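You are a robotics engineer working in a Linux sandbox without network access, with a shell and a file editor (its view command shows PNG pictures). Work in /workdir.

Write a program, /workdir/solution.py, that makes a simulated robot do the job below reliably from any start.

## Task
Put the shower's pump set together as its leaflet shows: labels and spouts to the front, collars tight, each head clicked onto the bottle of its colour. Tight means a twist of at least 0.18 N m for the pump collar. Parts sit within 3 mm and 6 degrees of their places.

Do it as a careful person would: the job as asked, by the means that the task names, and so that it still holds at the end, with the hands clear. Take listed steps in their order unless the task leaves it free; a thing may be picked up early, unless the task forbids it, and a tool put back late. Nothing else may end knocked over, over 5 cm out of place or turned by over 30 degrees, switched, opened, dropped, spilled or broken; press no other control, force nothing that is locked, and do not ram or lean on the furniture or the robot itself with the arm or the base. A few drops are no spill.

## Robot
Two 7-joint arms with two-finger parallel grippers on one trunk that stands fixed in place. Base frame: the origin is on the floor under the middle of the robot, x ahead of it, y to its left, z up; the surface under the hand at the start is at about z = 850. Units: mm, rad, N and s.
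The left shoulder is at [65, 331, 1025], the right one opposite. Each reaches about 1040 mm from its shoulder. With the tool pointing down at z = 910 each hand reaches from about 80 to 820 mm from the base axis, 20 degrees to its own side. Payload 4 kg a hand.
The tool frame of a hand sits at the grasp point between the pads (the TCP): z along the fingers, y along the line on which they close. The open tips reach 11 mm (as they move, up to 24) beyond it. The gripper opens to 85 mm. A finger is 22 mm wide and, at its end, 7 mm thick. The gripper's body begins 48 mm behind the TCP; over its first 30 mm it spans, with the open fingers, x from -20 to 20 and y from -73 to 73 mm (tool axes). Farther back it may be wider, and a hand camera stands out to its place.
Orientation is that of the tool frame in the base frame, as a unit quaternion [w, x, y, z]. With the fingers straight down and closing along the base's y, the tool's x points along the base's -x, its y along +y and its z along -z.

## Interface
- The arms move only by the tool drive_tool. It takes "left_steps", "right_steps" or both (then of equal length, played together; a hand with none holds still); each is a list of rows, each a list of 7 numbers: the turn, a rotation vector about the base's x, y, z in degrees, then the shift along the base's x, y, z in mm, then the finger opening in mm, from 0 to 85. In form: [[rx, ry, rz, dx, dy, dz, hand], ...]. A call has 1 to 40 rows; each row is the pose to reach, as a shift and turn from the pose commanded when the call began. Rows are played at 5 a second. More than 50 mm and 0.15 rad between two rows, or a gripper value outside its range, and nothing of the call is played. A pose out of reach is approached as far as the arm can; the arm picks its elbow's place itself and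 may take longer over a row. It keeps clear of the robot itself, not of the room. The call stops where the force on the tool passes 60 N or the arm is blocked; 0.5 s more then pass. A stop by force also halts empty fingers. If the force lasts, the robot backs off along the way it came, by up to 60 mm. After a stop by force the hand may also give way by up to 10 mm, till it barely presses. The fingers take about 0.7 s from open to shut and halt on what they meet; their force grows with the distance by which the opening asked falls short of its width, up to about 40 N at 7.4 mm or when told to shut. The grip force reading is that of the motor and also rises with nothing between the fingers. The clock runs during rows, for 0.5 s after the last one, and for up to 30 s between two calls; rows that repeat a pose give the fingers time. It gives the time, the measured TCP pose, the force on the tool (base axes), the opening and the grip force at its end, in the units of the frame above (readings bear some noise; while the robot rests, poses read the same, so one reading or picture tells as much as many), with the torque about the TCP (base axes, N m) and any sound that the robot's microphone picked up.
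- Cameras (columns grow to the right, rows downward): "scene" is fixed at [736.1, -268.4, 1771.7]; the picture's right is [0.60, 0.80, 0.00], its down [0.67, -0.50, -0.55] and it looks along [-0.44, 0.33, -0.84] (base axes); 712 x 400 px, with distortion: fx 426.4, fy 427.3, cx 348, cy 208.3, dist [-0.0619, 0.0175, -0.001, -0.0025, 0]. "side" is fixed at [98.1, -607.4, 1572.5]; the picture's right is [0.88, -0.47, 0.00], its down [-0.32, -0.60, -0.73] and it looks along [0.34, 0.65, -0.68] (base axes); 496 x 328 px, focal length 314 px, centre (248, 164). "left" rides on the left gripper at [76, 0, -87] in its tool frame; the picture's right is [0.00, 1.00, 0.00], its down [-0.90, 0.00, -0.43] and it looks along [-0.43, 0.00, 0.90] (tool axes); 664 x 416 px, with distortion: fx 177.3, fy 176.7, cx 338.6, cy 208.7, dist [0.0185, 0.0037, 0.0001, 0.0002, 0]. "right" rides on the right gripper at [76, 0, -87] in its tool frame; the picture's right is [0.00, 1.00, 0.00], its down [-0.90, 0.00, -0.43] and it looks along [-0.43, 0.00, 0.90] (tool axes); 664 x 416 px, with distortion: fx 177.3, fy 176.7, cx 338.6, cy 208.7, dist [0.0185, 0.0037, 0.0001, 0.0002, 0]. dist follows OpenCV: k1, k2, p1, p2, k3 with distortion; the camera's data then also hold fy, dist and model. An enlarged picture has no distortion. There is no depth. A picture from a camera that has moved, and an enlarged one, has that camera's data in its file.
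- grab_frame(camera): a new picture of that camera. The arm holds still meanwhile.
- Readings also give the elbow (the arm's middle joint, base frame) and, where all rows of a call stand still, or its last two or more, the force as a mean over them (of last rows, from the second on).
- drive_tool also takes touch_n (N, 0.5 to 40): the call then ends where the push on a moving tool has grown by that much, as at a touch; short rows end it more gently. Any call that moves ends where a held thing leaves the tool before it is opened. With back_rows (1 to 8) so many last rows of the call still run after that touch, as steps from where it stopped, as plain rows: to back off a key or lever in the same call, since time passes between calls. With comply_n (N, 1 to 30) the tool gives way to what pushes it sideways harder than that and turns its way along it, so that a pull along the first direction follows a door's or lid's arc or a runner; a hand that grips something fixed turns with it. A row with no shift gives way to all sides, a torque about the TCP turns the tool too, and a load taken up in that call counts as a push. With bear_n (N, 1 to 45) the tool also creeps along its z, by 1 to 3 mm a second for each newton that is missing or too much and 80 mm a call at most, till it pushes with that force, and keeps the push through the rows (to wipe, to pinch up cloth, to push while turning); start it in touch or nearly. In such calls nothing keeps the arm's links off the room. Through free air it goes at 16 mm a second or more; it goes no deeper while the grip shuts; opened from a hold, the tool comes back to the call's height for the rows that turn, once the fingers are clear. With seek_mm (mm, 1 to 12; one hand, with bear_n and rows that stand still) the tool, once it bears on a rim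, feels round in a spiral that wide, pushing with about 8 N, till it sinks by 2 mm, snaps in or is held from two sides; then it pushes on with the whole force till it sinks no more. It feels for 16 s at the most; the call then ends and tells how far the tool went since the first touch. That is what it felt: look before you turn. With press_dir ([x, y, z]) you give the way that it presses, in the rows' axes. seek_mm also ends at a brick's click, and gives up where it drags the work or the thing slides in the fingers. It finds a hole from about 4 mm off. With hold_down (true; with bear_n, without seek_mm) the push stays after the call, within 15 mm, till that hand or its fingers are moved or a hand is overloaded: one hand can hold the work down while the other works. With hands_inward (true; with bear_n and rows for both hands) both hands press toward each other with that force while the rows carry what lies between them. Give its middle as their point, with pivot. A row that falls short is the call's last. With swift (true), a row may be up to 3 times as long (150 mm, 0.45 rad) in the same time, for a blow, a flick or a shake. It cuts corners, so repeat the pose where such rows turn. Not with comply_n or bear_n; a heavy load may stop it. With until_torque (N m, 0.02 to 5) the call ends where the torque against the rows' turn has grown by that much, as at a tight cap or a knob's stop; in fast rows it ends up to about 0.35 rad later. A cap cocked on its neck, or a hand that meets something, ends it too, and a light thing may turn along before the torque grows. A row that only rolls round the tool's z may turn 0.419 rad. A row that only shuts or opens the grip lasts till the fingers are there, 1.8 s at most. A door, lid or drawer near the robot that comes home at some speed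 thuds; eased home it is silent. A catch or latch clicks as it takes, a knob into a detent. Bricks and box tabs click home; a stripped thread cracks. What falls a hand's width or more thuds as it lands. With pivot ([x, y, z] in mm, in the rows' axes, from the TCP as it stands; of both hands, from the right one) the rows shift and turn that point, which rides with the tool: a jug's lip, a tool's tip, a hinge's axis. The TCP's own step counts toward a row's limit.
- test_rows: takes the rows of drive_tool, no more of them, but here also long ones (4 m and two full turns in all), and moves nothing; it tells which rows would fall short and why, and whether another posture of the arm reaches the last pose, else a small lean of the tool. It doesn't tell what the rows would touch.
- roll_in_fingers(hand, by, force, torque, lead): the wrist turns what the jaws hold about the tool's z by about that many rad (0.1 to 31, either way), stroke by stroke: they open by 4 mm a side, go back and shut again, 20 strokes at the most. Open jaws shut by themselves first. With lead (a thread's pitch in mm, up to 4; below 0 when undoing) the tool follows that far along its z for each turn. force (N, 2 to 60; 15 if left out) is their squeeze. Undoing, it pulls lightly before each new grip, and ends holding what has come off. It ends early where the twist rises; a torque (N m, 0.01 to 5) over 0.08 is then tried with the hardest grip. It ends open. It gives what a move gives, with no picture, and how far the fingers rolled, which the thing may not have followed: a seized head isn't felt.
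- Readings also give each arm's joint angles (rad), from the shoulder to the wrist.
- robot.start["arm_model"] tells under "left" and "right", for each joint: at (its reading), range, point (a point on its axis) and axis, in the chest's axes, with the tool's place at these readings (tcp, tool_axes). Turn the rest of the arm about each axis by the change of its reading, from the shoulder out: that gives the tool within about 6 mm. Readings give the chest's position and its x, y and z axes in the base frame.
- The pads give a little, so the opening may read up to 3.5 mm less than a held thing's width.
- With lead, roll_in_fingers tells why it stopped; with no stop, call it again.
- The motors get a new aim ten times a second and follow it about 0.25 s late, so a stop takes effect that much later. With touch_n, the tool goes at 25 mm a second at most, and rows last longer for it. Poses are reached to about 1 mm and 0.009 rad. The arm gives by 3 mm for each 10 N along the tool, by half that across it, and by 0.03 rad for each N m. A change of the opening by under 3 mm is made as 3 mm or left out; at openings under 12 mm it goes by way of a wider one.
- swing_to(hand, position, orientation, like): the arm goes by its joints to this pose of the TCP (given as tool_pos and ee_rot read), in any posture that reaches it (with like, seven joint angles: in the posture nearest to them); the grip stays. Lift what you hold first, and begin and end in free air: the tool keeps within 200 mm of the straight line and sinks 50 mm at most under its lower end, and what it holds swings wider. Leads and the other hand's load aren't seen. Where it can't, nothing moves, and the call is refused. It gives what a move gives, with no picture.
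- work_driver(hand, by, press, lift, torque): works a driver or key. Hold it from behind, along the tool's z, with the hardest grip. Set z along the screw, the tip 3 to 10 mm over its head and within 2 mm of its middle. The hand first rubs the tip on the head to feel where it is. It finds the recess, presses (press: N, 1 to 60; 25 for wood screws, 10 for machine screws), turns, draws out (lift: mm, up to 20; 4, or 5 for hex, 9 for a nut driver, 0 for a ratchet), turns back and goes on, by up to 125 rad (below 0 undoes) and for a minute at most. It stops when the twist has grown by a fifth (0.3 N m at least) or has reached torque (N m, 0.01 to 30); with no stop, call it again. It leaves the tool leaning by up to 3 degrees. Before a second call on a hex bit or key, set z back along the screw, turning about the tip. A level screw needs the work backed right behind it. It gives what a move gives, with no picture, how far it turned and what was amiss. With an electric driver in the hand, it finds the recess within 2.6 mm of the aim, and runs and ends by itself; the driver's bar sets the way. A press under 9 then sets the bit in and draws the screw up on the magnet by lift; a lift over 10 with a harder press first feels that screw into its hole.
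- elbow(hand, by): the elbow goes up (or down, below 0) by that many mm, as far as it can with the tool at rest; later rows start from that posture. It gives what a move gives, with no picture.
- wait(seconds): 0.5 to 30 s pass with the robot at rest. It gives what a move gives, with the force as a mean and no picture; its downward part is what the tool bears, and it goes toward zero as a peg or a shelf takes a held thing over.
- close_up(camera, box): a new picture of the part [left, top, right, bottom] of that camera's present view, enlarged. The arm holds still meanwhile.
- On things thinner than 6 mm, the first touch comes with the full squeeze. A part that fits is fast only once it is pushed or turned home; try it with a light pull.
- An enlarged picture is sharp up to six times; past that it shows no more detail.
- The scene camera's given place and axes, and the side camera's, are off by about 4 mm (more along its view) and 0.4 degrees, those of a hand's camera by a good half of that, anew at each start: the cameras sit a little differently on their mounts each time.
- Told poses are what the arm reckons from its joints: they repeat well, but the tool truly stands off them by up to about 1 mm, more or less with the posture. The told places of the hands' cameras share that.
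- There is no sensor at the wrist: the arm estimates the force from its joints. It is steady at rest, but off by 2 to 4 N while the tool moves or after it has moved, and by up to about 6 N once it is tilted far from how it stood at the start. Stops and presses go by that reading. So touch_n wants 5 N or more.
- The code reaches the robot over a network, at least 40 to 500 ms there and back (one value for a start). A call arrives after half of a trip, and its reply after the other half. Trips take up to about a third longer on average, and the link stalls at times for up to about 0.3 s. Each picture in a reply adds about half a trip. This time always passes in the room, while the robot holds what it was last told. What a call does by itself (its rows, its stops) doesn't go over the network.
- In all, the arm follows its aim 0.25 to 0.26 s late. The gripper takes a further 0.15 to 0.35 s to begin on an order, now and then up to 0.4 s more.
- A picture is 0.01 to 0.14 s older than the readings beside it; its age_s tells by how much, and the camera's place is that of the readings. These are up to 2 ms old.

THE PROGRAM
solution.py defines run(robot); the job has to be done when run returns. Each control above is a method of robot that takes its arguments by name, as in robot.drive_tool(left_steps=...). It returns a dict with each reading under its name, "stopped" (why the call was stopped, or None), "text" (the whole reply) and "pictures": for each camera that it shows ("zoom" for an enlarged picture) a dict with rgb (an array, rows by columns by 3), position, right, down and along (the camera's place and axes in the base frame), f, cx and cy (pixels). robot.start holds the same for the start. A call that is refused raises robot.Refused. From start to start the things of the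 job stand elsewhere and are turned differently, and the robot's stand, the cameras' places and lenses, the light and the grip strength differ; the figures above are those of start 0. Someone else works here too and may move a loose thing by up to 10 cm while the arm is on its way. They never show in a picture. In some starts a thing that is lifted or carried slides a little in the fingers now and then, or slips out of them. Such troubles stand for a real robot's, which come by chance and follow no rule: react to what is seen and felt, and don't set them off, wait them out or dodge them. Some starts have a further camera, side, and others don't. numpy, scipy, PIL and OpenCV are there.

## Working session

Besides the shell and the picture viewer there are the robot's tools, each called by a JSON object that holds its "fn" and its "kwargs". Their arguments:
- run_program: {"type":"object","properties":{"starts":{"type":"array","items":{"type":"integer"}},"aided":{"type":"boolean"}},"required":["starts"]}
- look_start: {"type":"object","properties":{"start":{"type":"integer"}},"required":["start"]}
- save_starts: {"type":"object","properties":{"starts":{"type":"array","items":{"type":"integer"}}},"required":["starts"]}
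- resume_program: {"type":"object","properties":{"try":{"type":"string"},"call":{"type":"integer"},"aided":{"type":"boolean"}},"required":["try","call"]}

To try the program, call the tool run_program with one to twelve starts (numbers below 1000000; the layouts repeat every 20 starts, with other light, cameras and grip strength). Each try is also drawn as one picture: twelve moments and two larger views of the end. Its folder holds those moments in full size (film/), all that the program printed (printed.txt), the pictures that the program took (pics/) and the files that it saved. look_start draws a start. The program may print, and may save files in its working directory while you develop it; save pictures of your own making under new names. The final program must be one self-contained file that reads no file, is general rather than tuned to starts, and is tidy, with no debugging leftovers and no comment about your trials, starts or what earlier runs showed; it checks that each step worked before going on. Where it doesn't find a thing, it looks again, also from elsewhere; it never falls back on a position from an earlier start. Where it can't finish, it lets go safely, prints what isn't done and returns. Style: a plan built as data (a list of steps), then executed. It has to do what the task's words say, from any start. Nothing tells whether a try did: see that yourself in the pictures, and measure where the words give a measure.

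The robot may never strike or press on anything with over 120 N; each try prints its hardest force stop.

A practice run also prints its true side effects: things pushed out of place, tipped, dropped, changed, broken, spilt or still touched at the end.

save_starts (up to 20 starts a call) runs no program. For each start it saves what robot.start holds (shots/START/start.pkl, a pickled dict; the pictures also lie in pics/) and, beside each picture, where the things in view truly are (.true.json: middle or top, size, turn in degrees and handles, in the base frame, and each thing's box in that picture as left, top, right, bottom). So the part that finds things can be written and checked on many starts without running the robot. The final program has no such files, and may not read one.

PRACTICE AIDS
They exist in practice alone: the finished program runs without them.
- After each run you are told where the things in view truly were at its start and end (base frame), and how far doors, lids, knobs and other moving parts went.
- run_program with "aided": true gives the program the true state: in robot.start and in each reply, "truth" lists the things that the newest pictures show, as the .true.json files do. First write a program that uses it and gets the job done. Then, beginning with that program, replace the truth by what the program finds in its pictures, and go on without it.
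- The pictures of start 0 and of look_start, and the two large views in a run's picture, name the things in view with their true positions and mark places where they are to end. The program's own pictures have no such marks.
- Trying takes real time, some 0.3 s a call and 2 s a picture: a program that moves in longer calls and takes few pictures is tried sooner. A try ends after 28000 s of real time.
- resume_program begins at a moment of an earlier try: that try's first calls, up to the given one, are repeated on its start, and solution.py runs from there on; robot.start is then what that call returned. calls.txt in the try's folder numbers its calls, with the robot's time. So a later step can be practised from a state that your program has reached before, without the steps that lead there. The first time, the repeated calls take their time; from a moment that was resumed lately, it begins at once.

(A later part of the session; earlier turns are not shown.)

{"fn": "run_program", "kwargs": {"starts": [2], "aided": true}}

```text
start 2: the program ran to its end; ended at 1544 s after 695 calls; force stops 0; side effects: none; picture: runs/024_start2/film.png
truly, at the start (base frame, mm): shower caddy base middle [352.0, -48.0, 872.0], turned -18.0 degrees; pump barrel middle [351.0, 198.0, 910.0], turned -89.0 degrees; pump spring middle [313.0, -287.0, 866.0], turned 2.0 degrees; pump piston middle [216.0, -206.0, 872.0], turned -102.0 degrees; empty shampoo bottle middle [430.0, 290.0, 912.0], turned -89.0 degrees; pump barrel middle [349.0, 261.0, 910.0], turned -89.0 degrees; pump spring middle [264.0, -377.0, 866.0], turned 172.0 degrees; pump piston middle [318.0, -405.0, 877.0], turned 153.0 degrees; empty conditioner bottle middle [428.0, 376.0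, 912.0], turned -89.0 degrees; pump barrel middle [349.0, 323.0, 910.0], turned -89.0 degrees; pump spring middle [264.0, -287.0, 866.0], turned 83.0 degrees; pump piston middle [406.0, -425.0, 877.0], turned 78.0 degrees; empty body wash bottle middle [432.0, 205.0, 912.0], turned -89.0 degrees; refill funnel middle [210.0, 298.0, 878.0], turned -69.0 degrees; bottle brush middle [270.0, 307.0, 908.0], turned -89.0 degrees; pump collar middle [364.0, -220.0, 865.0], turned -90.0 degrees
truly, at the end (base frame, mm): shower caddy base middle [352.0, -48.0, 872.0], turned -18.0 degrees; pump barrel middle [432.0, -48.0, 929.0], turned -90.0 degrees; pump spring middle [288.0, 0.0, 957.0], turned -65.0 degrees; pump piston middle [359.0, -25.0, 990.0], turned -101.0 degrees; empty shampoo bottle middle [287.0, 0.0, 925.0], turned -18.0 degrees; pump barrel middle [359.0, -25.0, 929.0], turned -149.0 degrees; pump piston middle [288.0, 0.0, 990.0], turned 153.0 degrees; empty conditioner bottle middle [359.0, -25.0, 925.0], turned -18.0 degrees; pump barrel middle [288.0, 0.0, 929.0], turned -90.0 degrees; pump piston middle [432.0, -48.0, 990.0], turned 78.0 degrees; empty body wash bottle middle [432.0, -48.0, 925.0], turned -18.0 degrees; refill funnel middle [304.0, -68.0, 896.0], turned -89.0 degrees; bottle brush middle [383.0, -94.0, 921.0], turned -103.0 degrees; pump collar middle [287.0, 0.0, 981.0], turned 55.0 degrees; orange pump head middle [283.0, -14.0, 1012.0], turned -18.0 degrees; pump collar middle [359.0, -25.0, 981.0], turned 98.0 degrees
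#161 to insert the barrel of the green bottle: the left arm was stopped: stopped in row 8 (left hand): the held thing left the tool; the commanded pose is now the measured one
#236 to insert the spring of the orange bottle: the spring is no longer where it was
#403 to tighten the collar of the orange bottle: the collar is not tight yet
#439 to tighten the collar of the green bottle: the collar is not tight yet
#477 to tighten the collar of the blue bottle: the collar is not tight yet
#522 to insert the green head of the green bottle: the right arm was stopped: stopped in row 6 (right hand): the held thing left the tool; the commanded pose is now the measur
#540 to insert the green head of the green bottle: the right arm was stopped: stopped in row 5 (right hand): the held thing left the tool; the commanded pose is now the measur
#557 to insert the green head of the green bottle: the fingers did not get hold of the green head
#577 to insert the green head of the green bottle: the fingers did not get hold of the green head
#577 gave up to insert the green head of the green bottle
#639 to insert the funnel: the fingers did not get hold of the funnel
#657 to insert the funnel: the fingers did not get hold of the funnel
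```

```bash
cd /workdir && wc -l src/*.py dev/*.py && cat src/10_geometry.py src/20_shapes.py
```

```text
   249 src/10_geometry.py
   126 src/20_shapes.py
   316 src/30_vision.py
   265 src/35_things.py
   204 src/40_arm.py
   163 src/50_survey.py
   257 src/55_hands.py
   234 src/60_fitter.py
    87 src/70_plan.py
    45 dev/ba.py
    42 dev/base.py
    22 dev/base2.py
    15 dev/e1.py
    42 dev/e2.py
    26 dev/e3.py
    19 dev/e4.py
   102 dev/e5.py
    24 dev/e6.py
    45 dev/e7.py
    37 dev/e8.py
    19 dev/e9.py
     9 dev/f1.py
    79 dev/lib.py
    25 dev/m1.py
    51 dev/m2.py
    44 dev/m3.py
    16 dev/m4.py
    53 dev/meas.py
    69 dev/rec.py
    17 dev/s1.py
    21 dev/s2.py
    13 dev/s3.py
    17 dev/t1.py
    28 dev/t10.py
    11 dev/t2.py
    19 dev/t3.py
    26 dev/t4.py
    19 dev/t5.py
     8 dev/t6.py
    22 dev/t7.py
    29 dev/t8.py
    34 dev/t9.py
  2949 total
import contextlib
import functools
import itertools
from dataclasses import dataclass

import cv2
import numpy as np
from scipy.optimize import minimize
from scipy.spatial import ConvexHull
from scipy.spatial.transform import Rotation

# ---------------------------------------------------------------------------
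# Geometry. Lengths are in mm, angles in degrees, poses are 4 x 4 matrices.
# ---------------------------------------------------------------------------

UP = np.array([0.0, 0.0, 1.0])
norm = np.linalg.norm
inv = np.linalg.inv


def unit(v):
    return v / (norm(v, axis=-1, keepdims=True) + 1e-12)


def wrap(angle):
    return (angle + 180.0) % 360.0 - 180.0


def heading(v):
    return float(np.degrees(np.arctan2(v[1], v[0])))


def angle_between(a, b):
    return float(np.degrees(np.arccos(np.clip(unit(a) @ unit(b), -1.0, 1.0))))


def shift(x=0.0, y=0.0, z=0.0):
    pose = np.eye(4)
    pose[:3, 3] = x, y, z
    return pose


def turn(x=0.0, y=0.0, z=0.0):
    pose = np.eye(4)
    pose[:3, :3] = cv2.Rodrigues(np.radians([x, y, z]).astype(float))[0]
    return pose


def turn_vector(pose):
    return Rotation.from_matrix(pose[:3, :3]).as_rotvec(degrees=True)


def turn_onto(a, b):
    """The least turn that takes direction a to direction b."""
    return turn(*(unit(np.cross(a, b)) * angle_between(a, b)))


def carry(pose, points):
    return np.asarray(points, float) @ pose[:3, :3].T + pose[:3, 3]


def lean_of(pose):
    return angle_between(pose[:3, 2], UP)


def span(low, high, step):
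    return np.linspace(low, high, int(round(abs(high - low) / step)) + 1)


def around(limit, step):
    """Zero and the steps to either side of it, the smallest first."""
    return sorted(step * np.arange(-(limit // step), limit // step + 1), key=abs)


def grid(*axes):
    return np.stack(np.meshgrid(*axes, indexing="ij"), -1).reshape(-1, len(axes)).astype(float)


# An edge is a table of samples: point, tangent, radius, slope. Where the radius
# is not zero, the point lies on the axis of a round body and the edge is that
# body's outline as the camera sees it.


def line(a, b, r0=0.0, r1=0.0, step=1.2):
    a, b = np.array(a, float), np.array(b, float)
    length = norm(b - a)
    count = max(2, int(length / step))
    t = ((np.arange(count) + 0.5) / count)[:, None]
    slope = (abs(r1) - abs(r0)) / length
    return np.hstack([a + t * (b - a), 0 * t + unit(b - a), r0 + t * (r1 - r0), 0 * t + slope])


def flanks(a, b, r0, r1, step=1.2):
    return np.vstack([line(a, b, r0, r1, step), line(a, b, -r0, -r1, step)])


def ring(z, r, x=0.0, y=0.0, step=1.2):
    t = np.linspace(0, 2 * np.pi, max(12, int(2 * np.pi * r / step)), endpoint=False)
    c, s, o = np.cos(t), np.sin(t), 0 * t
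    return np.stack([x + r * c, y + r * s, z + o, -s, c, o, o, o], 1)


def polygon(corners, step=3.0):
    return np.vstack([line(a, b, step=step) for a, b in zip(corners, np.roll(corners, 1, 0))])


def rectangle(x, y, z, half_x, half_y, step=3.0):
    signs = ((-1, -1), (1, -1), (1, 1), (-1, 1))
    return polygon([(x + i * half_x, y + j * half_y, z) for i, j in signs], step)


class Rod:
    """A solid cylinder or cut cone from a to b; plain numbers are heights on the z axis."""

    def __init__(self, a, b, r0, r1=None):
        self.a, self.b = (UP * end if np.isscalar(end) else np.array(end, float) for end in (a, b))
        self.r0, self.r1 = r0, r0 if r1 is None else r1
        self.length, self.axis = norm(self.b - self.a), unit(self.b - self.a)

    def distance(self, points):
        offset = points - self.a
        along = offset @ self.axis
        radial = np.sqrt(np.maximum(np.einsum("...i,...i", offset, offset) - along**2, 0))
        side = radial - self.r0 - (self.r1 - self.r0) * np.clip(along / self.length, 0, 1)
        end = np.maximum(-along, along - self.length)
        return np.where((side > 0) & (end > 0), np.hypot(side, end), np.maximum(side, end))

    def outline(self):
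        return [flanks(self.a, self.b, self.r0, self.r1)]

    def surface(self):
        step = max(4.0, max(self.r0, self.r1) / 3.5)
        frame = shift(*self.a) @ turn_onto(UP, self.axis)
        heights = span(0, self.length, min(step, self.length))
        rings = [(z, np.interp(z, (0, self.length), (self.r0, self.r1))) for z in heights]
        rings += [(z, r) for z, top in (rings[0], rings[-1]) for r in np.arange(step / 2, top, step)]
        return carry(frame, np.vstack([ring(z, r, step=step)[:, :3] for z, r in rings]))


class Block:
    """A solid box between two corners, with its edges rounded by a radius."""

    def __init__(self, low, high, radius=0.0):
        self.middle = (np.array(low, float) + high) / 2
        self.half = abs(np.array(high, float) - low) / 2
        self.radius = radius

    def distance(self, points):
        q = abs(points - self.middle) - self.half + self.radius
        return norm(np.maximum(q, 0), axis=-1) + np.minimum(q.max(-1), 0) - self.radius

    def outline(self):
        if not self.radius:
            return []
        corners = self.middle + grid((-1, 1), (-1, 1), (-1, 1)) * (self.half - self.radius)
        pairs = [(a, b) for a, b in itertools.combinations(corners, 2) if np.sum(a != b) == 1]
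        return [flanks(a, b, self.radius, self.radius, max(1.0, norm(a - b) / 60)) for a, b in pairs]

    def surface(self):
        step = max(4.0, np.median(self.half) / 2.2)
        points = grid(*(span(-h, h, min(step, 2 * h)) for h in self.half))
        return self.middle + points[(abs(points) > self.half - 1e-6).any(1)]


class Placed:
    """A solid at a pose within its body."""

    def __init__(self, solid, pose):
        self.solid, self.pose = solid, pose

    def distance(self, points):
        return self.solid.distance(carry(inv(self.pose), points))

    def surface(self):
        return carry(self.pose, self.solid.surface())


class Shape:
    """A rigid body: its solids, the edges that show in pictures, and how true to size those are.

    Hints are pairs of a vote and an edge that is too vague to fit, or that must not show.
    """

    def __init__(self, solids, edges=(), outlined=True, tolerance=0.3, hints=()):
        self.solids, self.tolerance = solids, tolerance
        edges = [*edges, *(edge for solid in solids if outlined for edge in solid.outline())]
        voted = [*((1.0, edge) for edge in edges), *hints]
        self.edges = np.vstack([edge for _, edge in voted])
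        self.votes = np.concatenate([np.full(len(edge), vote) for vote, edge in voted])
        self.skin = self.surface()
        self.middle = (self.skin.min(0) + self.skin.max(0)) / 2
        self.half = self.skin.max(0) - self.middle
        self.reach = norm(self.skin - self.middle, axis=1).max()

    def surface(self):
        points = np.vstack([solid.surface() for solid in self.solids])
        return points[self.distance(points) > -0.1]

    def corners(self):
        """For each solid, the points that span it."""
        return [points[ConvexHull(points).vertices] for points in (solid.surface() for solid in self.solids)]

    def distance(self, points):
        return np.min([solid.distance(points) for solid in self.solids], 0)

    def gap(self, pose, points, limit):
        """The distance of each point from the body at that pose, up to a limit."""
        local = carry(inv(pose), points)
        near = np.all(abs(local - self.middle) < self.half + limit, -1)
        gaps = np.full(near.shape, float(limit))
        if near.any():
            gaps[near] = np.minimum(self.distance(local[near]), limit)
        return gaps

    def footprint(self, pose):
        """Seen from above at that pose: points within the body, and points just round it."""
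        skin = carry(pose, self.skin)
        axes = [span(low - 8, high + 8, max(2.5, self.reach / 12)) for low, high in zip(skin.min(0), skin.max(0))]
        columns = grid(*axes).reshape(-1, len(axes[2]), 3)
        gaps = self.gap(pose, columns, 9)
        points, gaps = columns[np.arange(len(gaps)), gaps.argmin(1)], gaps.min(1)
        return points[gaps < 0], points[(gaps > 2) & (gaps < 7)]

    def hides(self, pose, points, eye, margin=-0.12):
        """Which points the body hides from the eye."""
        rays = unit(eye - points)
        to_middle = carry(pose, self.middle) - points
        nearest = np.sum(to_middle * rays, 1)
        tested = (norm(to_middle - rays * nearest[:, None], axis=1) < self.reach + 1) & (nearest > -self.reach)
        steps = np.arange(0, 2 * self.reach, min(2.5, max(1.0, self.reach / 30)))
        along = np.maximum(nearest[tested] - self.reach, 0.6)[:, None] + steps
        along = np.minimum(along, norm(eye - points[tested], axis=1)[:, None] - 25)
        marched = points[tested, None] + rays[tested, None] * along[..., None]
        tested[tested] = (self.gap(pose, marched, 3.0) < margin).any(1)
        return tested

    def contour(self, pose, eye):
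        """Points and tangents of all edges as seen from the eye, and which of them exist."""
        points, tangents = carry(pose, self.edges[:, :3]), self.edges[:, 3:6] @ pose[:3, :3].T
        radius, slope = self.edges[:, 6:7], self.edges[:, 7:8]
        along = np.sum((eye - points) * tangents, 1, keepdims=True)
        across = eye - points - along * tangents
        cosine = (abs(radius) + slope * along) / (norm(across, axis=1, keepdims=True) + 1e-9)
        sine = np.sign(radius) * np.sqrt(np.maximum(1 - cosine**2, 0))
        outward = cosine * unit(across) + sine * np.cross(tangents, unit(across))
        return points + abs(radius) * outward, tangents + slope * outward, abs(cosine[:, 0]) < 0.97


# ---------------------------------------------------------------------------
# The shapes of the kit. Each origin is the middle of the foot; the front is -y.
# ---------------------------------------------------------------------------

POCKETS = {"orange": (-76, 24), "green": (0, 24), "blue": (76, 24)}
FUNNEL_SOCKET, BRUSH_SOCKET = (-40, -34), (45, -34)
CADDY_FLOOR, TRAY_FLOOR, NOMINAL_TABLE = 16.0, 5.0, 850.0


def post(x, y, low, high, radius):
    return Rod((x, y, low), (x, y, high), radius)


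def caddy_shape():
    solids, edges = [Block((-120, -60, 0), (120, 60, CADDY_FLOOR), 2)], []
    for (x, y), top, outer, inner in ((FUNNEL_SOCKET, 40, 10.3, 4.9), (BRUSH_SOCKET, 44, 11.8, 6.4)):
        solids.append(post(x, y, CADDY_FLOOR, top, outer))
        edges += [ring(top, outer, x, y), ring(top, inner, x, y)]
    for x, y in POCKETS.values():
        edges += [rectangle(x, y, 41.7, half, half) for half in (26.85, 32.7)]
        for side in (-1, 1):
            solids.append(Block((x + side * 26.85, y - 32.7, 16), (x + side * 32.7, y + 32.7, 41.7)))
            solids.append(Block((x - 32.7, y + side * 26.85, 16), (x + 32.7, y + side * 32.7, 41.7)))
    return Shape(solids, edges, tolerance=0.1)


def tray_shape(holders):
    solids = [Block((-125, -130, 0), (125, 130, TRAY_FLOOR))]
    for side in (-1, 1):
        solids.append(Block((side * 122, -130, 0), (side * 125, 130, 9)))
        solids.append(Block((-125, side * 127, 0), (125, side * 130, 9)))
    solids += [post(x, y, TRAY_FLOOR, top, radius) for x, y, top, radius in holders]
    rims = [ring(top, radius, x, y, 3.0) for x, y, top, radius in holders]
    return Shape(solids, [rectangle(0, 0, z, 124.8, 129.8, 5.0) for z in (0, 9)] + rims)


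def tip_of(opening):
    """How far the finger tips reach beyond the TCP; they swing on links of 57.5 mm."""
    return np.sqrt(57.5**2 - (opening / 2 - 5.7) ** 2) - 33.6


@functools.lru_cache(maxsize=64)
def gripper_shape(opening):
    """The hand in its tool frame: palm, wrist, plug, camera and both fingers."""
    tip, y = tip_of(opening), opening / 2 - 0.1
    solids = [
        Block((-20, -43, -102), (20, 43, -48)),
        Rod(-200, -101, 39),
        Block((-57, -16, -120), (-28, 16, -82)),
        Block((38, -8, -127), (70, 8, -100)),
        Block((63, -15, -116), (98, 15, -82)),
        Block((30, -47, -170), (80, 47, -143)),
    ]
    edges = []
    for s in (-1, 1):
        solids += [
            Block((-11, s * y, tip - 37.5), (11, s * (y + 6.7), tip)),
            Block((-7.5, s * (y + 6), tip - 38), (7.5, s * (y + 13.8), tip - 5)),
            Block((-17, s * (y + 2), tip - 56), (17, s * (y + 16), tip - 37)),
            Block((-19.5, s * 8, -50), (19.5, s * (y + 16), tip - 56)),
            Rod((0, s * (y + 26), tip - 48), (0, s * (58 + y / 6), -62 - y / 2), 10),
        ]
        edges += [
            line((-10.5, s * y, tip - 8), (-10.5, s * y, tip - 28)),
            line((11, s * (y + 1.5), tip - 2.95), (11, s * (y + 6), tip - 2.95), step=0.25),
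            line((11, s * (y + 6.7), tip - 3), (11, s * (y + 6.7), tip - 20)),
            line((11, s * (y + 1.58), tip - 4), (11, s * (y + 1.58), tip - 28)),
        ]
    return Shape(solids, edges, outlined=False, tolerance=0.0)


CADDY = caddy_shape()
SMALL_PARTS_TRAY = tray_shape(
    [(-42, y, 13, 9.8) for y in (92, 37, -18)]
    + [(-92, y, 11, 9.8) for y in (92, 38, -16)]
    + [(95, y, 11, 3.6) for y in (89, 21, -47)]
)
TALL_PARTS_TRAY = tray_shape(
    [(-1, y, 35, 6.3) for y in (-90, -28, 34)] + [(-80, -68.5, 26, 7), (-79, 20.5, 32, 9)]
)
LEAFLET_LEAN = turn(y=30.5)
LEAFLET = Shape(
    [Placed(Block((0, -212, 0), (6, 212, 303)), LEAFLET_LEAN)],
    [polygon(carry(LEAFLET_LEAN, [(0, -212, 0), (0, 212, 0), (0, 212, 303), (0, -212, 303)]), 6.0)],
    outlined=False,
)
BOTTLE = Shape(
    [Block((-25.85, -25.85, 0), (25.85, 25.85, 97.6), 5.7), Rod(97.6, 113.5, 12.4)],
    [ring(113.5, 12.3, step=2), ring(113.5, 9.6, step=2), ring(97.8, 12.7, step=2)],
)
BARREL = Shape(
    [Rod(108.1, 110.1, 12.1), Rod(69.5, 108.1, 9), Rod(62, 69.5, 2.6, 9), Rod(0, 62, 2.6)],
    [ring(110.1, 12.1), ring(108.1, 12.1), ring(110.1, 6.55), ring(69.5, 9), ring(0, 2.6)],
)
SPRING = Shape(
    [Rod(0.5, 21.2, 5.85)],
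    [ring(0.5, 5.85), ring(21.2, 5.85, step=0.6), ring(21.2, 4.85, step=0.6)],
    hints=[(-0.7, ring(z, 5.5, step=0.6)) for z in (-2.5, 24.2)] + [(0.5, ring(z, 5.85)) for z in span(3, 19, 2)],
)
LAST_COIL = Shape([Rod(20, 21.2, 5.85)], [ring(21.2, 5.85, step=0.5)], outlined=False)
BARREL_MOUTH = Shape([post(x, y, -2, 0, 2.5) for x, y in ring(0, 8.2, step=2)[:, :2]])
PISTON = Shape(
    [Rod(0, 0.8, 5.3, 6.05), Rod(0.8, 10, 6.05), Rod(10, 43.1, 4.1), Rod(43.1, 44, 4.1, 3.35)],
    [ring(0.8, 6.05, step=0.8), ring(10, 6.05, step=0.8), ring(43.1, 4.1), ring(44, 3.35, step=0.5)],
)
COLLAR = Shape(
    [Rod(0, 13.6, 15.9), Rod(13.6, 16.9, 15.9, 15), Rod(16.9, 21, 15, 7.6)],
    [ring(0, 15.9), ring(0, 13), ring(16.9, 15), ring(21, 4.75, step=0.6)],
)
HEAD = Shape(
    [
        Rod(0, 16.5, 11),
        Rod(16.5, 18, 11, 9.5),
        Rod((0, -8, 13), (0, -30, 12), 3.8, 3.7),
        Rod((0, -30, 12), (0, -37.3, 8), 3.7, 3.3),
    ],
    [ring(0, 11), ring(0, 4.7, step=0.6), ring(16.5, 11), ring(18, 9.5)],
)
FUNNEL = Shape(
    [Rod(46, 55.7, 21.1), Rod(25.5, 46, 4.2, 21.1), Rod(0, 25.5, 4.2)],
    [ring(55.7, 21.1), ring(55.7, 18.4), ring(46, 21.1), ring(0, 4.2)],
)
BRUSH = Shape(
    [Rod(71, 104, 10.35), Rod(58, 71, 1.2), Rod(0, 58, 5.9)],
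    [ring(104, 10.25), ring(71, 10.35), ring(58, 5.9), ring(0, 5.9)],
)
```

```bash
cd /workdir && cat src/30_vision.py
```

```text
# ---------------------------------------------------------------------------
# Pictures, and how shapes are fitted to them.
# ---------------------------------------------------------------------------

EDGE_DIRECTIONS = 8
TRAY_GREY = 120.0

# Ranges of hue, saturation and value, once the trays' grey is balanced to TRAY_GREY.
TINTS = {
    "orange": ((12, 36), (0.68, 1), (0.42, 9)),
    "amber": ((22, 48), (0.57, 1), (0.56, 9)),
    "green": ((85, 160), (0.28, 1), (0.12, 9)),
    "blue": ((195, 245), (0.38, 1), (0.15, 9)),
    "yellow": ((35, 60), (0.68, 1), (0.2, 9)),
    "red": ((-20, 14), (0.48, 1), (0.15, 9)),
    "purple": ((255, 310), (0.35, 1), (0.1, 9)),
    "white": ((-40, 320), (0, 0.22), (0.56, 9)),
    "paper": ((-40, 320), (0, 0.3), (0.3, 9)),
    "grey": ((-40, 320), (0, 0.28), (0.15, 9)),
    "black": ((-40, 320), (0, 0.5), (0, 0.29)),
}


def picture_pose(picture):
    pose = shift(*picture["position"])
    axes = np.array([picture["right"], picture["down"], picture["along"]]).T
    pose[:3, :3] = Rotation.from_matrix(axes).as_matrix()
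    return pose


def sample(image, pixels):
    column, row = np.moveaxis(np.rint(pixels).astype(int), -1, 0)
    return image[np.clip(row, 0, image.shape[0] - 1), np.clip(column, 0, image.shape[1] - 1)]


class Camera:
    """A hand camera: its mount as told and as measured, and its white balance."""

    def __init__(self, told):
        self.told = self.mount = told
        self.gains = np.ones(3, np.float32)


class View:
    """A close-up, with the pose and the opening that the hand had then."""

    def __init__(self, picture, camera, tool, opening):
        self.rgb, self.focus = np.asarray(picture["rgb"], np.uint8), float(picture["f"])
        self.centre = np.array([picture["cx"], picture["cy"]]) - 0.5
        self.camera, self.tool = camera, tool
        self.hand = gripper_shape(round(float(np.clip(opening, 0, 85.5)), 1))

    @property
    def pose(self):
        return self.tool @ self.camera.mount

    @property
    def eye(self):
        return self.pose[:3, 3]

    def pixels(self, seen):
        return seen[..., :2] / np.maximum(seen[..., 2:], 1.0) * self.focus + self.centre

    def project(self, points):
        return self.pixels(carry(inv(self.pose), points))

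    def scale(self, point):
        """Pixels per mm at the point."""
        return self.focus / np.maximum(carry(inv(self.pose), point)[..., 2], 1.0)

    def frames(self, pixels):
        return np.all((pixels > 3) & (pixels < np.array(self.rgb.shape[1::-1]) - 4), -1)

    def silhouette(self, shape, pose):
        mask = np.zeros(self.rgb.shape[:2], np.uint8)
        seen = inv(self.pose) @ pose
        for corners in shape.corners:
            points = carry(seen, corners)
            if points[:, 2].min() > 5:
                cv2.fillConvexPoly(mask, cv2.convexHull(np.int32(8 * self.pixels(points))), 1, shift=3)
        return mask

    def tint(self, name):
        """For each pixel, how much it looks like that colour, or like coiled wire."""
        colours = cv2.GaussianBlur(self.rgb * self.camera.gains, (0, 0), 0.6)
        if name == "wire":
            grey = np.log(colours.mean(2) + 40)
            ridges = cv2.morphologyEx(grey, cv2.MORPH_TOPHAT, cv2.getStructuringElement(cv2.MORPH_ELLIPSE, (5, 5)))
            return np.clip(4 * cv2.GaussianBlur(np.clip((ridges - 0.05) / 0.06, 0, 1), (0, 0), 2.0), 0, 1)
        hsv = cv2.cvtColor(colours / 255, cv2.COLOR_RGB2HSV)
        hsv[..., 0] = (hsv[..., 0] + 40) % 360 - 40
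        low, high = np.array(TINTS[name], float).T
        return cv2.inRange(hsv, low, high) / np.float32(255)

    @functools.lru_cache(maxsize=10)
    def slopes(self):
        image = cv2.GaussianBlur(np.sqrt(self.rgb.astype(np.float32) + 8) * 20, (0, 0), 1.0)
        return cv2.Sobel(image, -1, 1, 0) / 8, cv2.Sobel(image, -1, 0, 1) / 8

    @functools.lru_cache(maxsize=10)
    def edge_gaps(self):
        """For each pixel and direction, the distance to the nearest edge that runs that way."""
        gx, gy = self.slopes()
        xx, yy, xy = (gx * gx).sum(2), (gy * gy).sum(2), (gx * gy).sum(2)
        angle, strength = 0.5 * np.arctan2(2 * xy, xx - yy), 50 * np.sqrt(xx + yy)
        dx, dy = (np.int16(strength * part(angle)) for part in (np.cos, np.sin))
        edges = cv2.Canny(dx, dy, 110, 220, L2gradient=True) > 0
        ways = np.arange(EDGE_DIRECTIONS, dtype=np.float32) * np.float32(np.pi / EDGE_DIRECTIONS)
        blanks = [np.uint8(~(edges & (abs(np.cos(angle - way)) > 0.93))) for way in ways]
        return np.dstack([cv2.distanceTransform(blank, cv2.DIST_L2, 3).clip(0, 99) for blank in blanks])


class Outline:
    """Those edges of a shape that one view shows, and their matches in the picture."""

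    def __init__(self, view, shape, pose, others=()):
        points, tangents, shown = shape.contour(pose, view.eye)
        shown &= view.frames(view.project(points))
        hand = [] if shape is view.hand else [(view.hand, view.tool)]
        for body, place in [*hand, *others]:
            shown[shown] = ~body.hides(place, points[shown], view.eye, 0.3)
        shown[shown] = ~shape.hides(pose, points[shown], view.eye)
        self.view, self.count, self.votes = view, int(shown.sum()), shape.votes[shown]
        self.points, self.tangents = carry(inv(pose), points[shown]), tangents[shown] @ pose[:3, :3]
        self.doubt = np.hypot(1.0, shape.tolerance * view.scale(points[shown]))

    def trace(self, seen):
        """Pixels and normals of the edges, for a pose of the shape in the camera's frame."""
        pixels = self.view.pixels(carry(seen, self.points))
        way = unit(self.view.pixels(carry(seen, self.points + 0.1 * self.tangents)) - pixels)
        return pixels, way[:, ::-1] * (-1, 1)

    def agreement(self, pose, shifts, slack):
        """For each shift of the pose, how many samples lie within the slack (mm) of an edge."""
        normals = self.trace(inv(self.view.pose) @ pose)[1]
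        way = np.rint(np.arctan2(normals[:, 1], normals[:, 0]) / np.pi * EDGE_DIRECTIONS).astype(int)
        pixels = self.view.project(carry(pose, self.points) + shifts[:, None])
        gaps = self.view.edge_gaps()
        column, row = np.moveaxis(np.clip(np.rint(pixels), 0, np.array(gaps.shape[1::-1]) - 1).astype(int), -1, 0)
        reach = np.maximum(1.5, slack * self.view.scale(carry(pose, self.points)))
        return np.exp(-0.5 * (gaps[row, column, way % EDGE_DIRECTIONS] / reach) ** 2) @ self.votes

    def match(self, seen, reach):
        """Looks for an edge on either side of each sample, up to that many pixels away."""
        pixels, self.normals = self.trace(seen)
        steps = np.arange(-reach - 1, reach + 1.1, 0.5)
        probes = np.float32(pixels[:, None] + self.normals[:, None] * steps[:, None])
        gx, gy = (cv2.remap(slope, probes, None, cv2.INTER_LINEAR) for slope in self.view.slopes())
        nx, ny = self.normals[:, None, :1], self.normals[:, None, 1:]
        across, along = norm(gx * nx + gy * ny, axis=2), norm(gy * nx - gx * ny, axis=2)
        here = across[:, 2:-2]
        peaks = (here > across[:, 1:-3]) & (here >= across[:, 3:-1]) & (here > np.maximum(1.5, 2 * along[:, 2:-2]))
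        merit = peaks * np.sqrt(here) * np.exp(-2 * (steps[2:-2] / reach) ** 2)
        each, best = np.arange(self.count), merit.argmax(1) + 2
        before, at, after = (across[each, best + k] for k in (-2, 0, 2))
        offsets = steps[best] + np.clip(0.5 * (before - after) / (before - 2 * at + after - 1e-9), -0.5, 0.5)
        self.matches = pixels + self.normals * offsets[:, None]
        self.matched = (merit.max(1) > 0) & (self.votes == 1)

    def misses(self, seen):
        pixels = self.view.pixels(carry(seen, self.points))
        return (np.sum((pixels - self.matches) * self.normals, 1) / self.doubt)[self.matched]


def fit(outlines, seen_at, spread, reaches=(8, 5, 3, 3)):
    """The changes that lay the outlines onto their pictures' edges.

    seen_at gives, for a vector of changes, each shape's pose in its camera's frame;
    spread tells how large each change is expected to be.
    """
    spread = np.asarray(spread, float)
    axes = np.diag(spread)[spread > 0]
    shown = [index for index, outline in enumerate(outlines) if outline.count]
    amounts = np.zeros(len(axes))

    def misses(amounts):
        poses = seen_at(amounts @ axes)
        return np.concatenate([[], *(outlines[index].misses(poses[index]) for index in shown)])

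    for reach in reaches:
        poses = seen_at(amounts @ axes)
        for index in shown:
            outlines[index].match(poses[index], reach)
        now, step = misses(amounts), np.zeros(len(axes))
        slopes = np.array([(misses(amounts + 1e-4 * way) - now) / 1e-4 for way in np.eye(len(axes))])
        for _ in range(8):
            weights = 0.5 / (1 + ((now + step @ slopes) / (reach / 4)) ** 2) ** 2
            weighted = slopes * weights
            step = -np.linalg.solve(weighted @ slopes.T + np.eye(len(axes)), weighted @ now + amounts)
        amounts = amounts + step
    return amounts @ axes


def nudged(pose, change, pivot=(0, 0, 0)):
    """The pose shifted and turned in its parent's axes, about a point of its own."""
    centre = carry(pose, pivot)
    return shift(*(centre + change[:3])) @ turn(*change[3:6]) @ shift(*-centre) @ pose


def upended(shape, pose):
    return pose @ nudged(np.eye(4), (0, 0, 0, 0, 180, 0), shape.middle)


def support(outlines, pose):
    """The share of the outlines that lies on edges of the pictures."""
    hits = sum(outline.agreement(pose, np.zeros((1, 3)), 0.4)[0] for outline in outlines if outline.count)
    return hits / max(12, sum(outline.votes.clip(0).sum() for outline in outlines))


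def tint_peaks(views, marks, rests, low, high, step, count, tints=None):
    """The poses over a rectangle at which the marks fall best on their tints in all views.

    A mark is a tint, a weight and points; a rest is a pose over the base frame's origin.
    """
    pad = int(max(norm(points, axis=1).max() for _, _, points in marks) / step) + 2
    columns, rows = (int((b - a) / step) + 1 for a, b in zip(low, high))
    cells = grid(np.arange(-pad, columns + pad), np.arange(-pad, rows + pad), [0]) * step + (*low, 0)
    tints = tints or {tint: [view.tint(tint) for view in views] for tint, _, _ in marks}

    @functools.lru_cache(maxsize=None)
    def layer(tint, height):
        total, seen = 0.0, 0.3
        for view, mask in zip(views, tints[tint]):
            pixels = view.project(cells + UP * height)
            shown = view.frames(pixels)
            total, seen = total + shown * sample(mask, pixels), seen + shown
        return np.float32(total / seen).reshape(columns + 2 * pad, rows + 2 * pad)

    scores = np.zeros((len(rests), columns, rows), np.float32)
    for score, rest in zip(scores, rests):
        for tint, weight, points in marks:
            for i, j, k in np.rint(carry(rest, points) / step).astype(int) + (pad, pad, 0):
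                score += weight / len(points) * layer(tint, k * step)[i : i + columns, j : j + rows]
    best, peaks, clear = scores.max(0), [], int(10 / step) + 1
    for _ in range(count):
        i, j = np.unravel_index(best.argmax(), best.shape)
        peaks.append((best[i, j], shift(low[0] + i * step, low[1] + j * step) @ rests[scores[:, i, j].argmax()]))
        best[max(0, i - clear) : i + clear + 1, max(0, j - clear) : j + clear + 1] = -9
    return peaks


def fill_silhouettes(views, evidence, shape, pose):
    """Shifts and turns a shape until its silhouettes take in the most evidence."""
    middle = carry(pose, shape.middle)
    shown = [(v, each / v.scale(middle) ** 2) for v, each in zip(views, evidence) if v.frames(v.project(middle))]

    def lack(change):
        masks = [(weights, view.silhouette(shape, nudged(pose, change, shape.middle))) for view, weights in shown]
        return -sum(cv2.mean(weights, mask)[0] * cv2.countNonZero(mask) for weights, mask in masks)

    change = np.zeros(6)
    for size in (1.0, 0.4):
        simplex = change + size * np.vstack([np.zeros(6), np.diag([5, 5, 5, 15, 15, 15])])
        change = minimize(lack, change, method="Nelder-Mead", options={"initial_simplex": simplex, "maxfev": 150}).x
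    return nudged(pose, change, shape.middle)


def balance(camera, views, points):
    """Sets the camera's white balance by the trays, which are most of what is grey at these points."""
    pixels = [view.project(points) for view in views]
    colours = np.vstack([sample(view.rgb, p[view.frames(p)]) for view, p in zip(views, pixels)]) + 1.0
    saturation = 1 - colours.min(1) / colours.max(1)
    grey = saturation < np.mean(np.percentile(saturation, (15, 70)))
    camera.gains = np.float32(TRAY_GREY / np.median(colours[grey], 0))


def outlines_of(views, shape, pose, others=()):
    return [outline for view in views if (outline := Outline(view, shape, pose, others)).count]


def best_trial(outlines, poses, shifts, slack):
    """Of all the poses with all the shifts, the one whose outlines lie best on edges."""
    votes = np.zeros((len(poses), len(shifts))) - 1e-3 * norm(shifts, axis=1)
    for outline in outlines:
        votes += [outline.agreement(pose, shifts, slack) for pose in poses]
    pose, offset = np.unravel_index(votes.argmax(), votes.shape)
    return shift(*shifts[offset]) @ poses[pose]


def align(views, shape, pose, slide, spread, others=(), reaches=(6, 4, 3)):
    """Slides a shape onto the edges in the views, by up to slide mm, and fits it there.

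    Gives the pose and its support; spread is as for fit, in the base frame's axes.
    """
    outlines = outlines_of(views, shape, pose, others)
    if not outlines:
        return pose, 0.0
    step = max(0.5, slide / 6)
    trials = [nudged(pose, (0, 0, 0, 0, 0, yaw), shape.middle) for yaw in around(2 * spread[5], 1.0)]
    pose = best_trial(outlines, trials, grid(around(slide, step), around(slide, step), [0]), step)
    eyes = np.array([inv(outline.view.pose) for outline in outlines])
    change = fit(outlines, lambda change: eyes @ nudged(pose, change, shape.middle), spread, reaches)
    pose = nudged(pose, change, shape.middle)
    return pose, support(outlines, pose)


def calibrate(camera, finger_views, views, shape, pose):
    """Measures the camera's mount by the fingers and by a level shape seen from several sides."""
    camera.mount = camera.told
    fingers = [Outline(view, view.hand, view.tool) for view in finger_views]
    shifts = grid(span(-8.4, 8.4, 0.7), span(-8.4, 8.4, 0.7), span(-14, 14, 1.0))
    votes = sum(f.agreement(f.view.tool, shifts @ f.view.tool[:3, :3].T, 0.4) for f in fingers)
    camera.mount = mount = shift(*-shifts[votes.argmax()]) @ camera.told
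    for slide in (12, 4):
        pose, _ = align(views, shape, pose, slide, (3, 3, 3, 0, 0, 2), reaches=(10, 7, 5))
    outlines = [Outline(view, shape, pose) for view in views]

    def seen_at(change):
        eye, place = inv(nudged(mount, change[:6])), nudged(pose, change[6:])
        return [eye] * len(fingers) + [eye @ inv(view.tool) @ place for view in views]

    change = fit(fingers + outlines, seen_at, (2, 2, 2, 0.3, 0.3, 0.3, 2, 2, 2, 0, 0, 1), (6, 5, 4, 3, 3))
    camera.mount, pose = nudged(mount, change[:6]), nudged(pose, change[6:])
    return pose, support(outlines, pose), np.mean([support([f], f.view.tool) for f in fingers])
```

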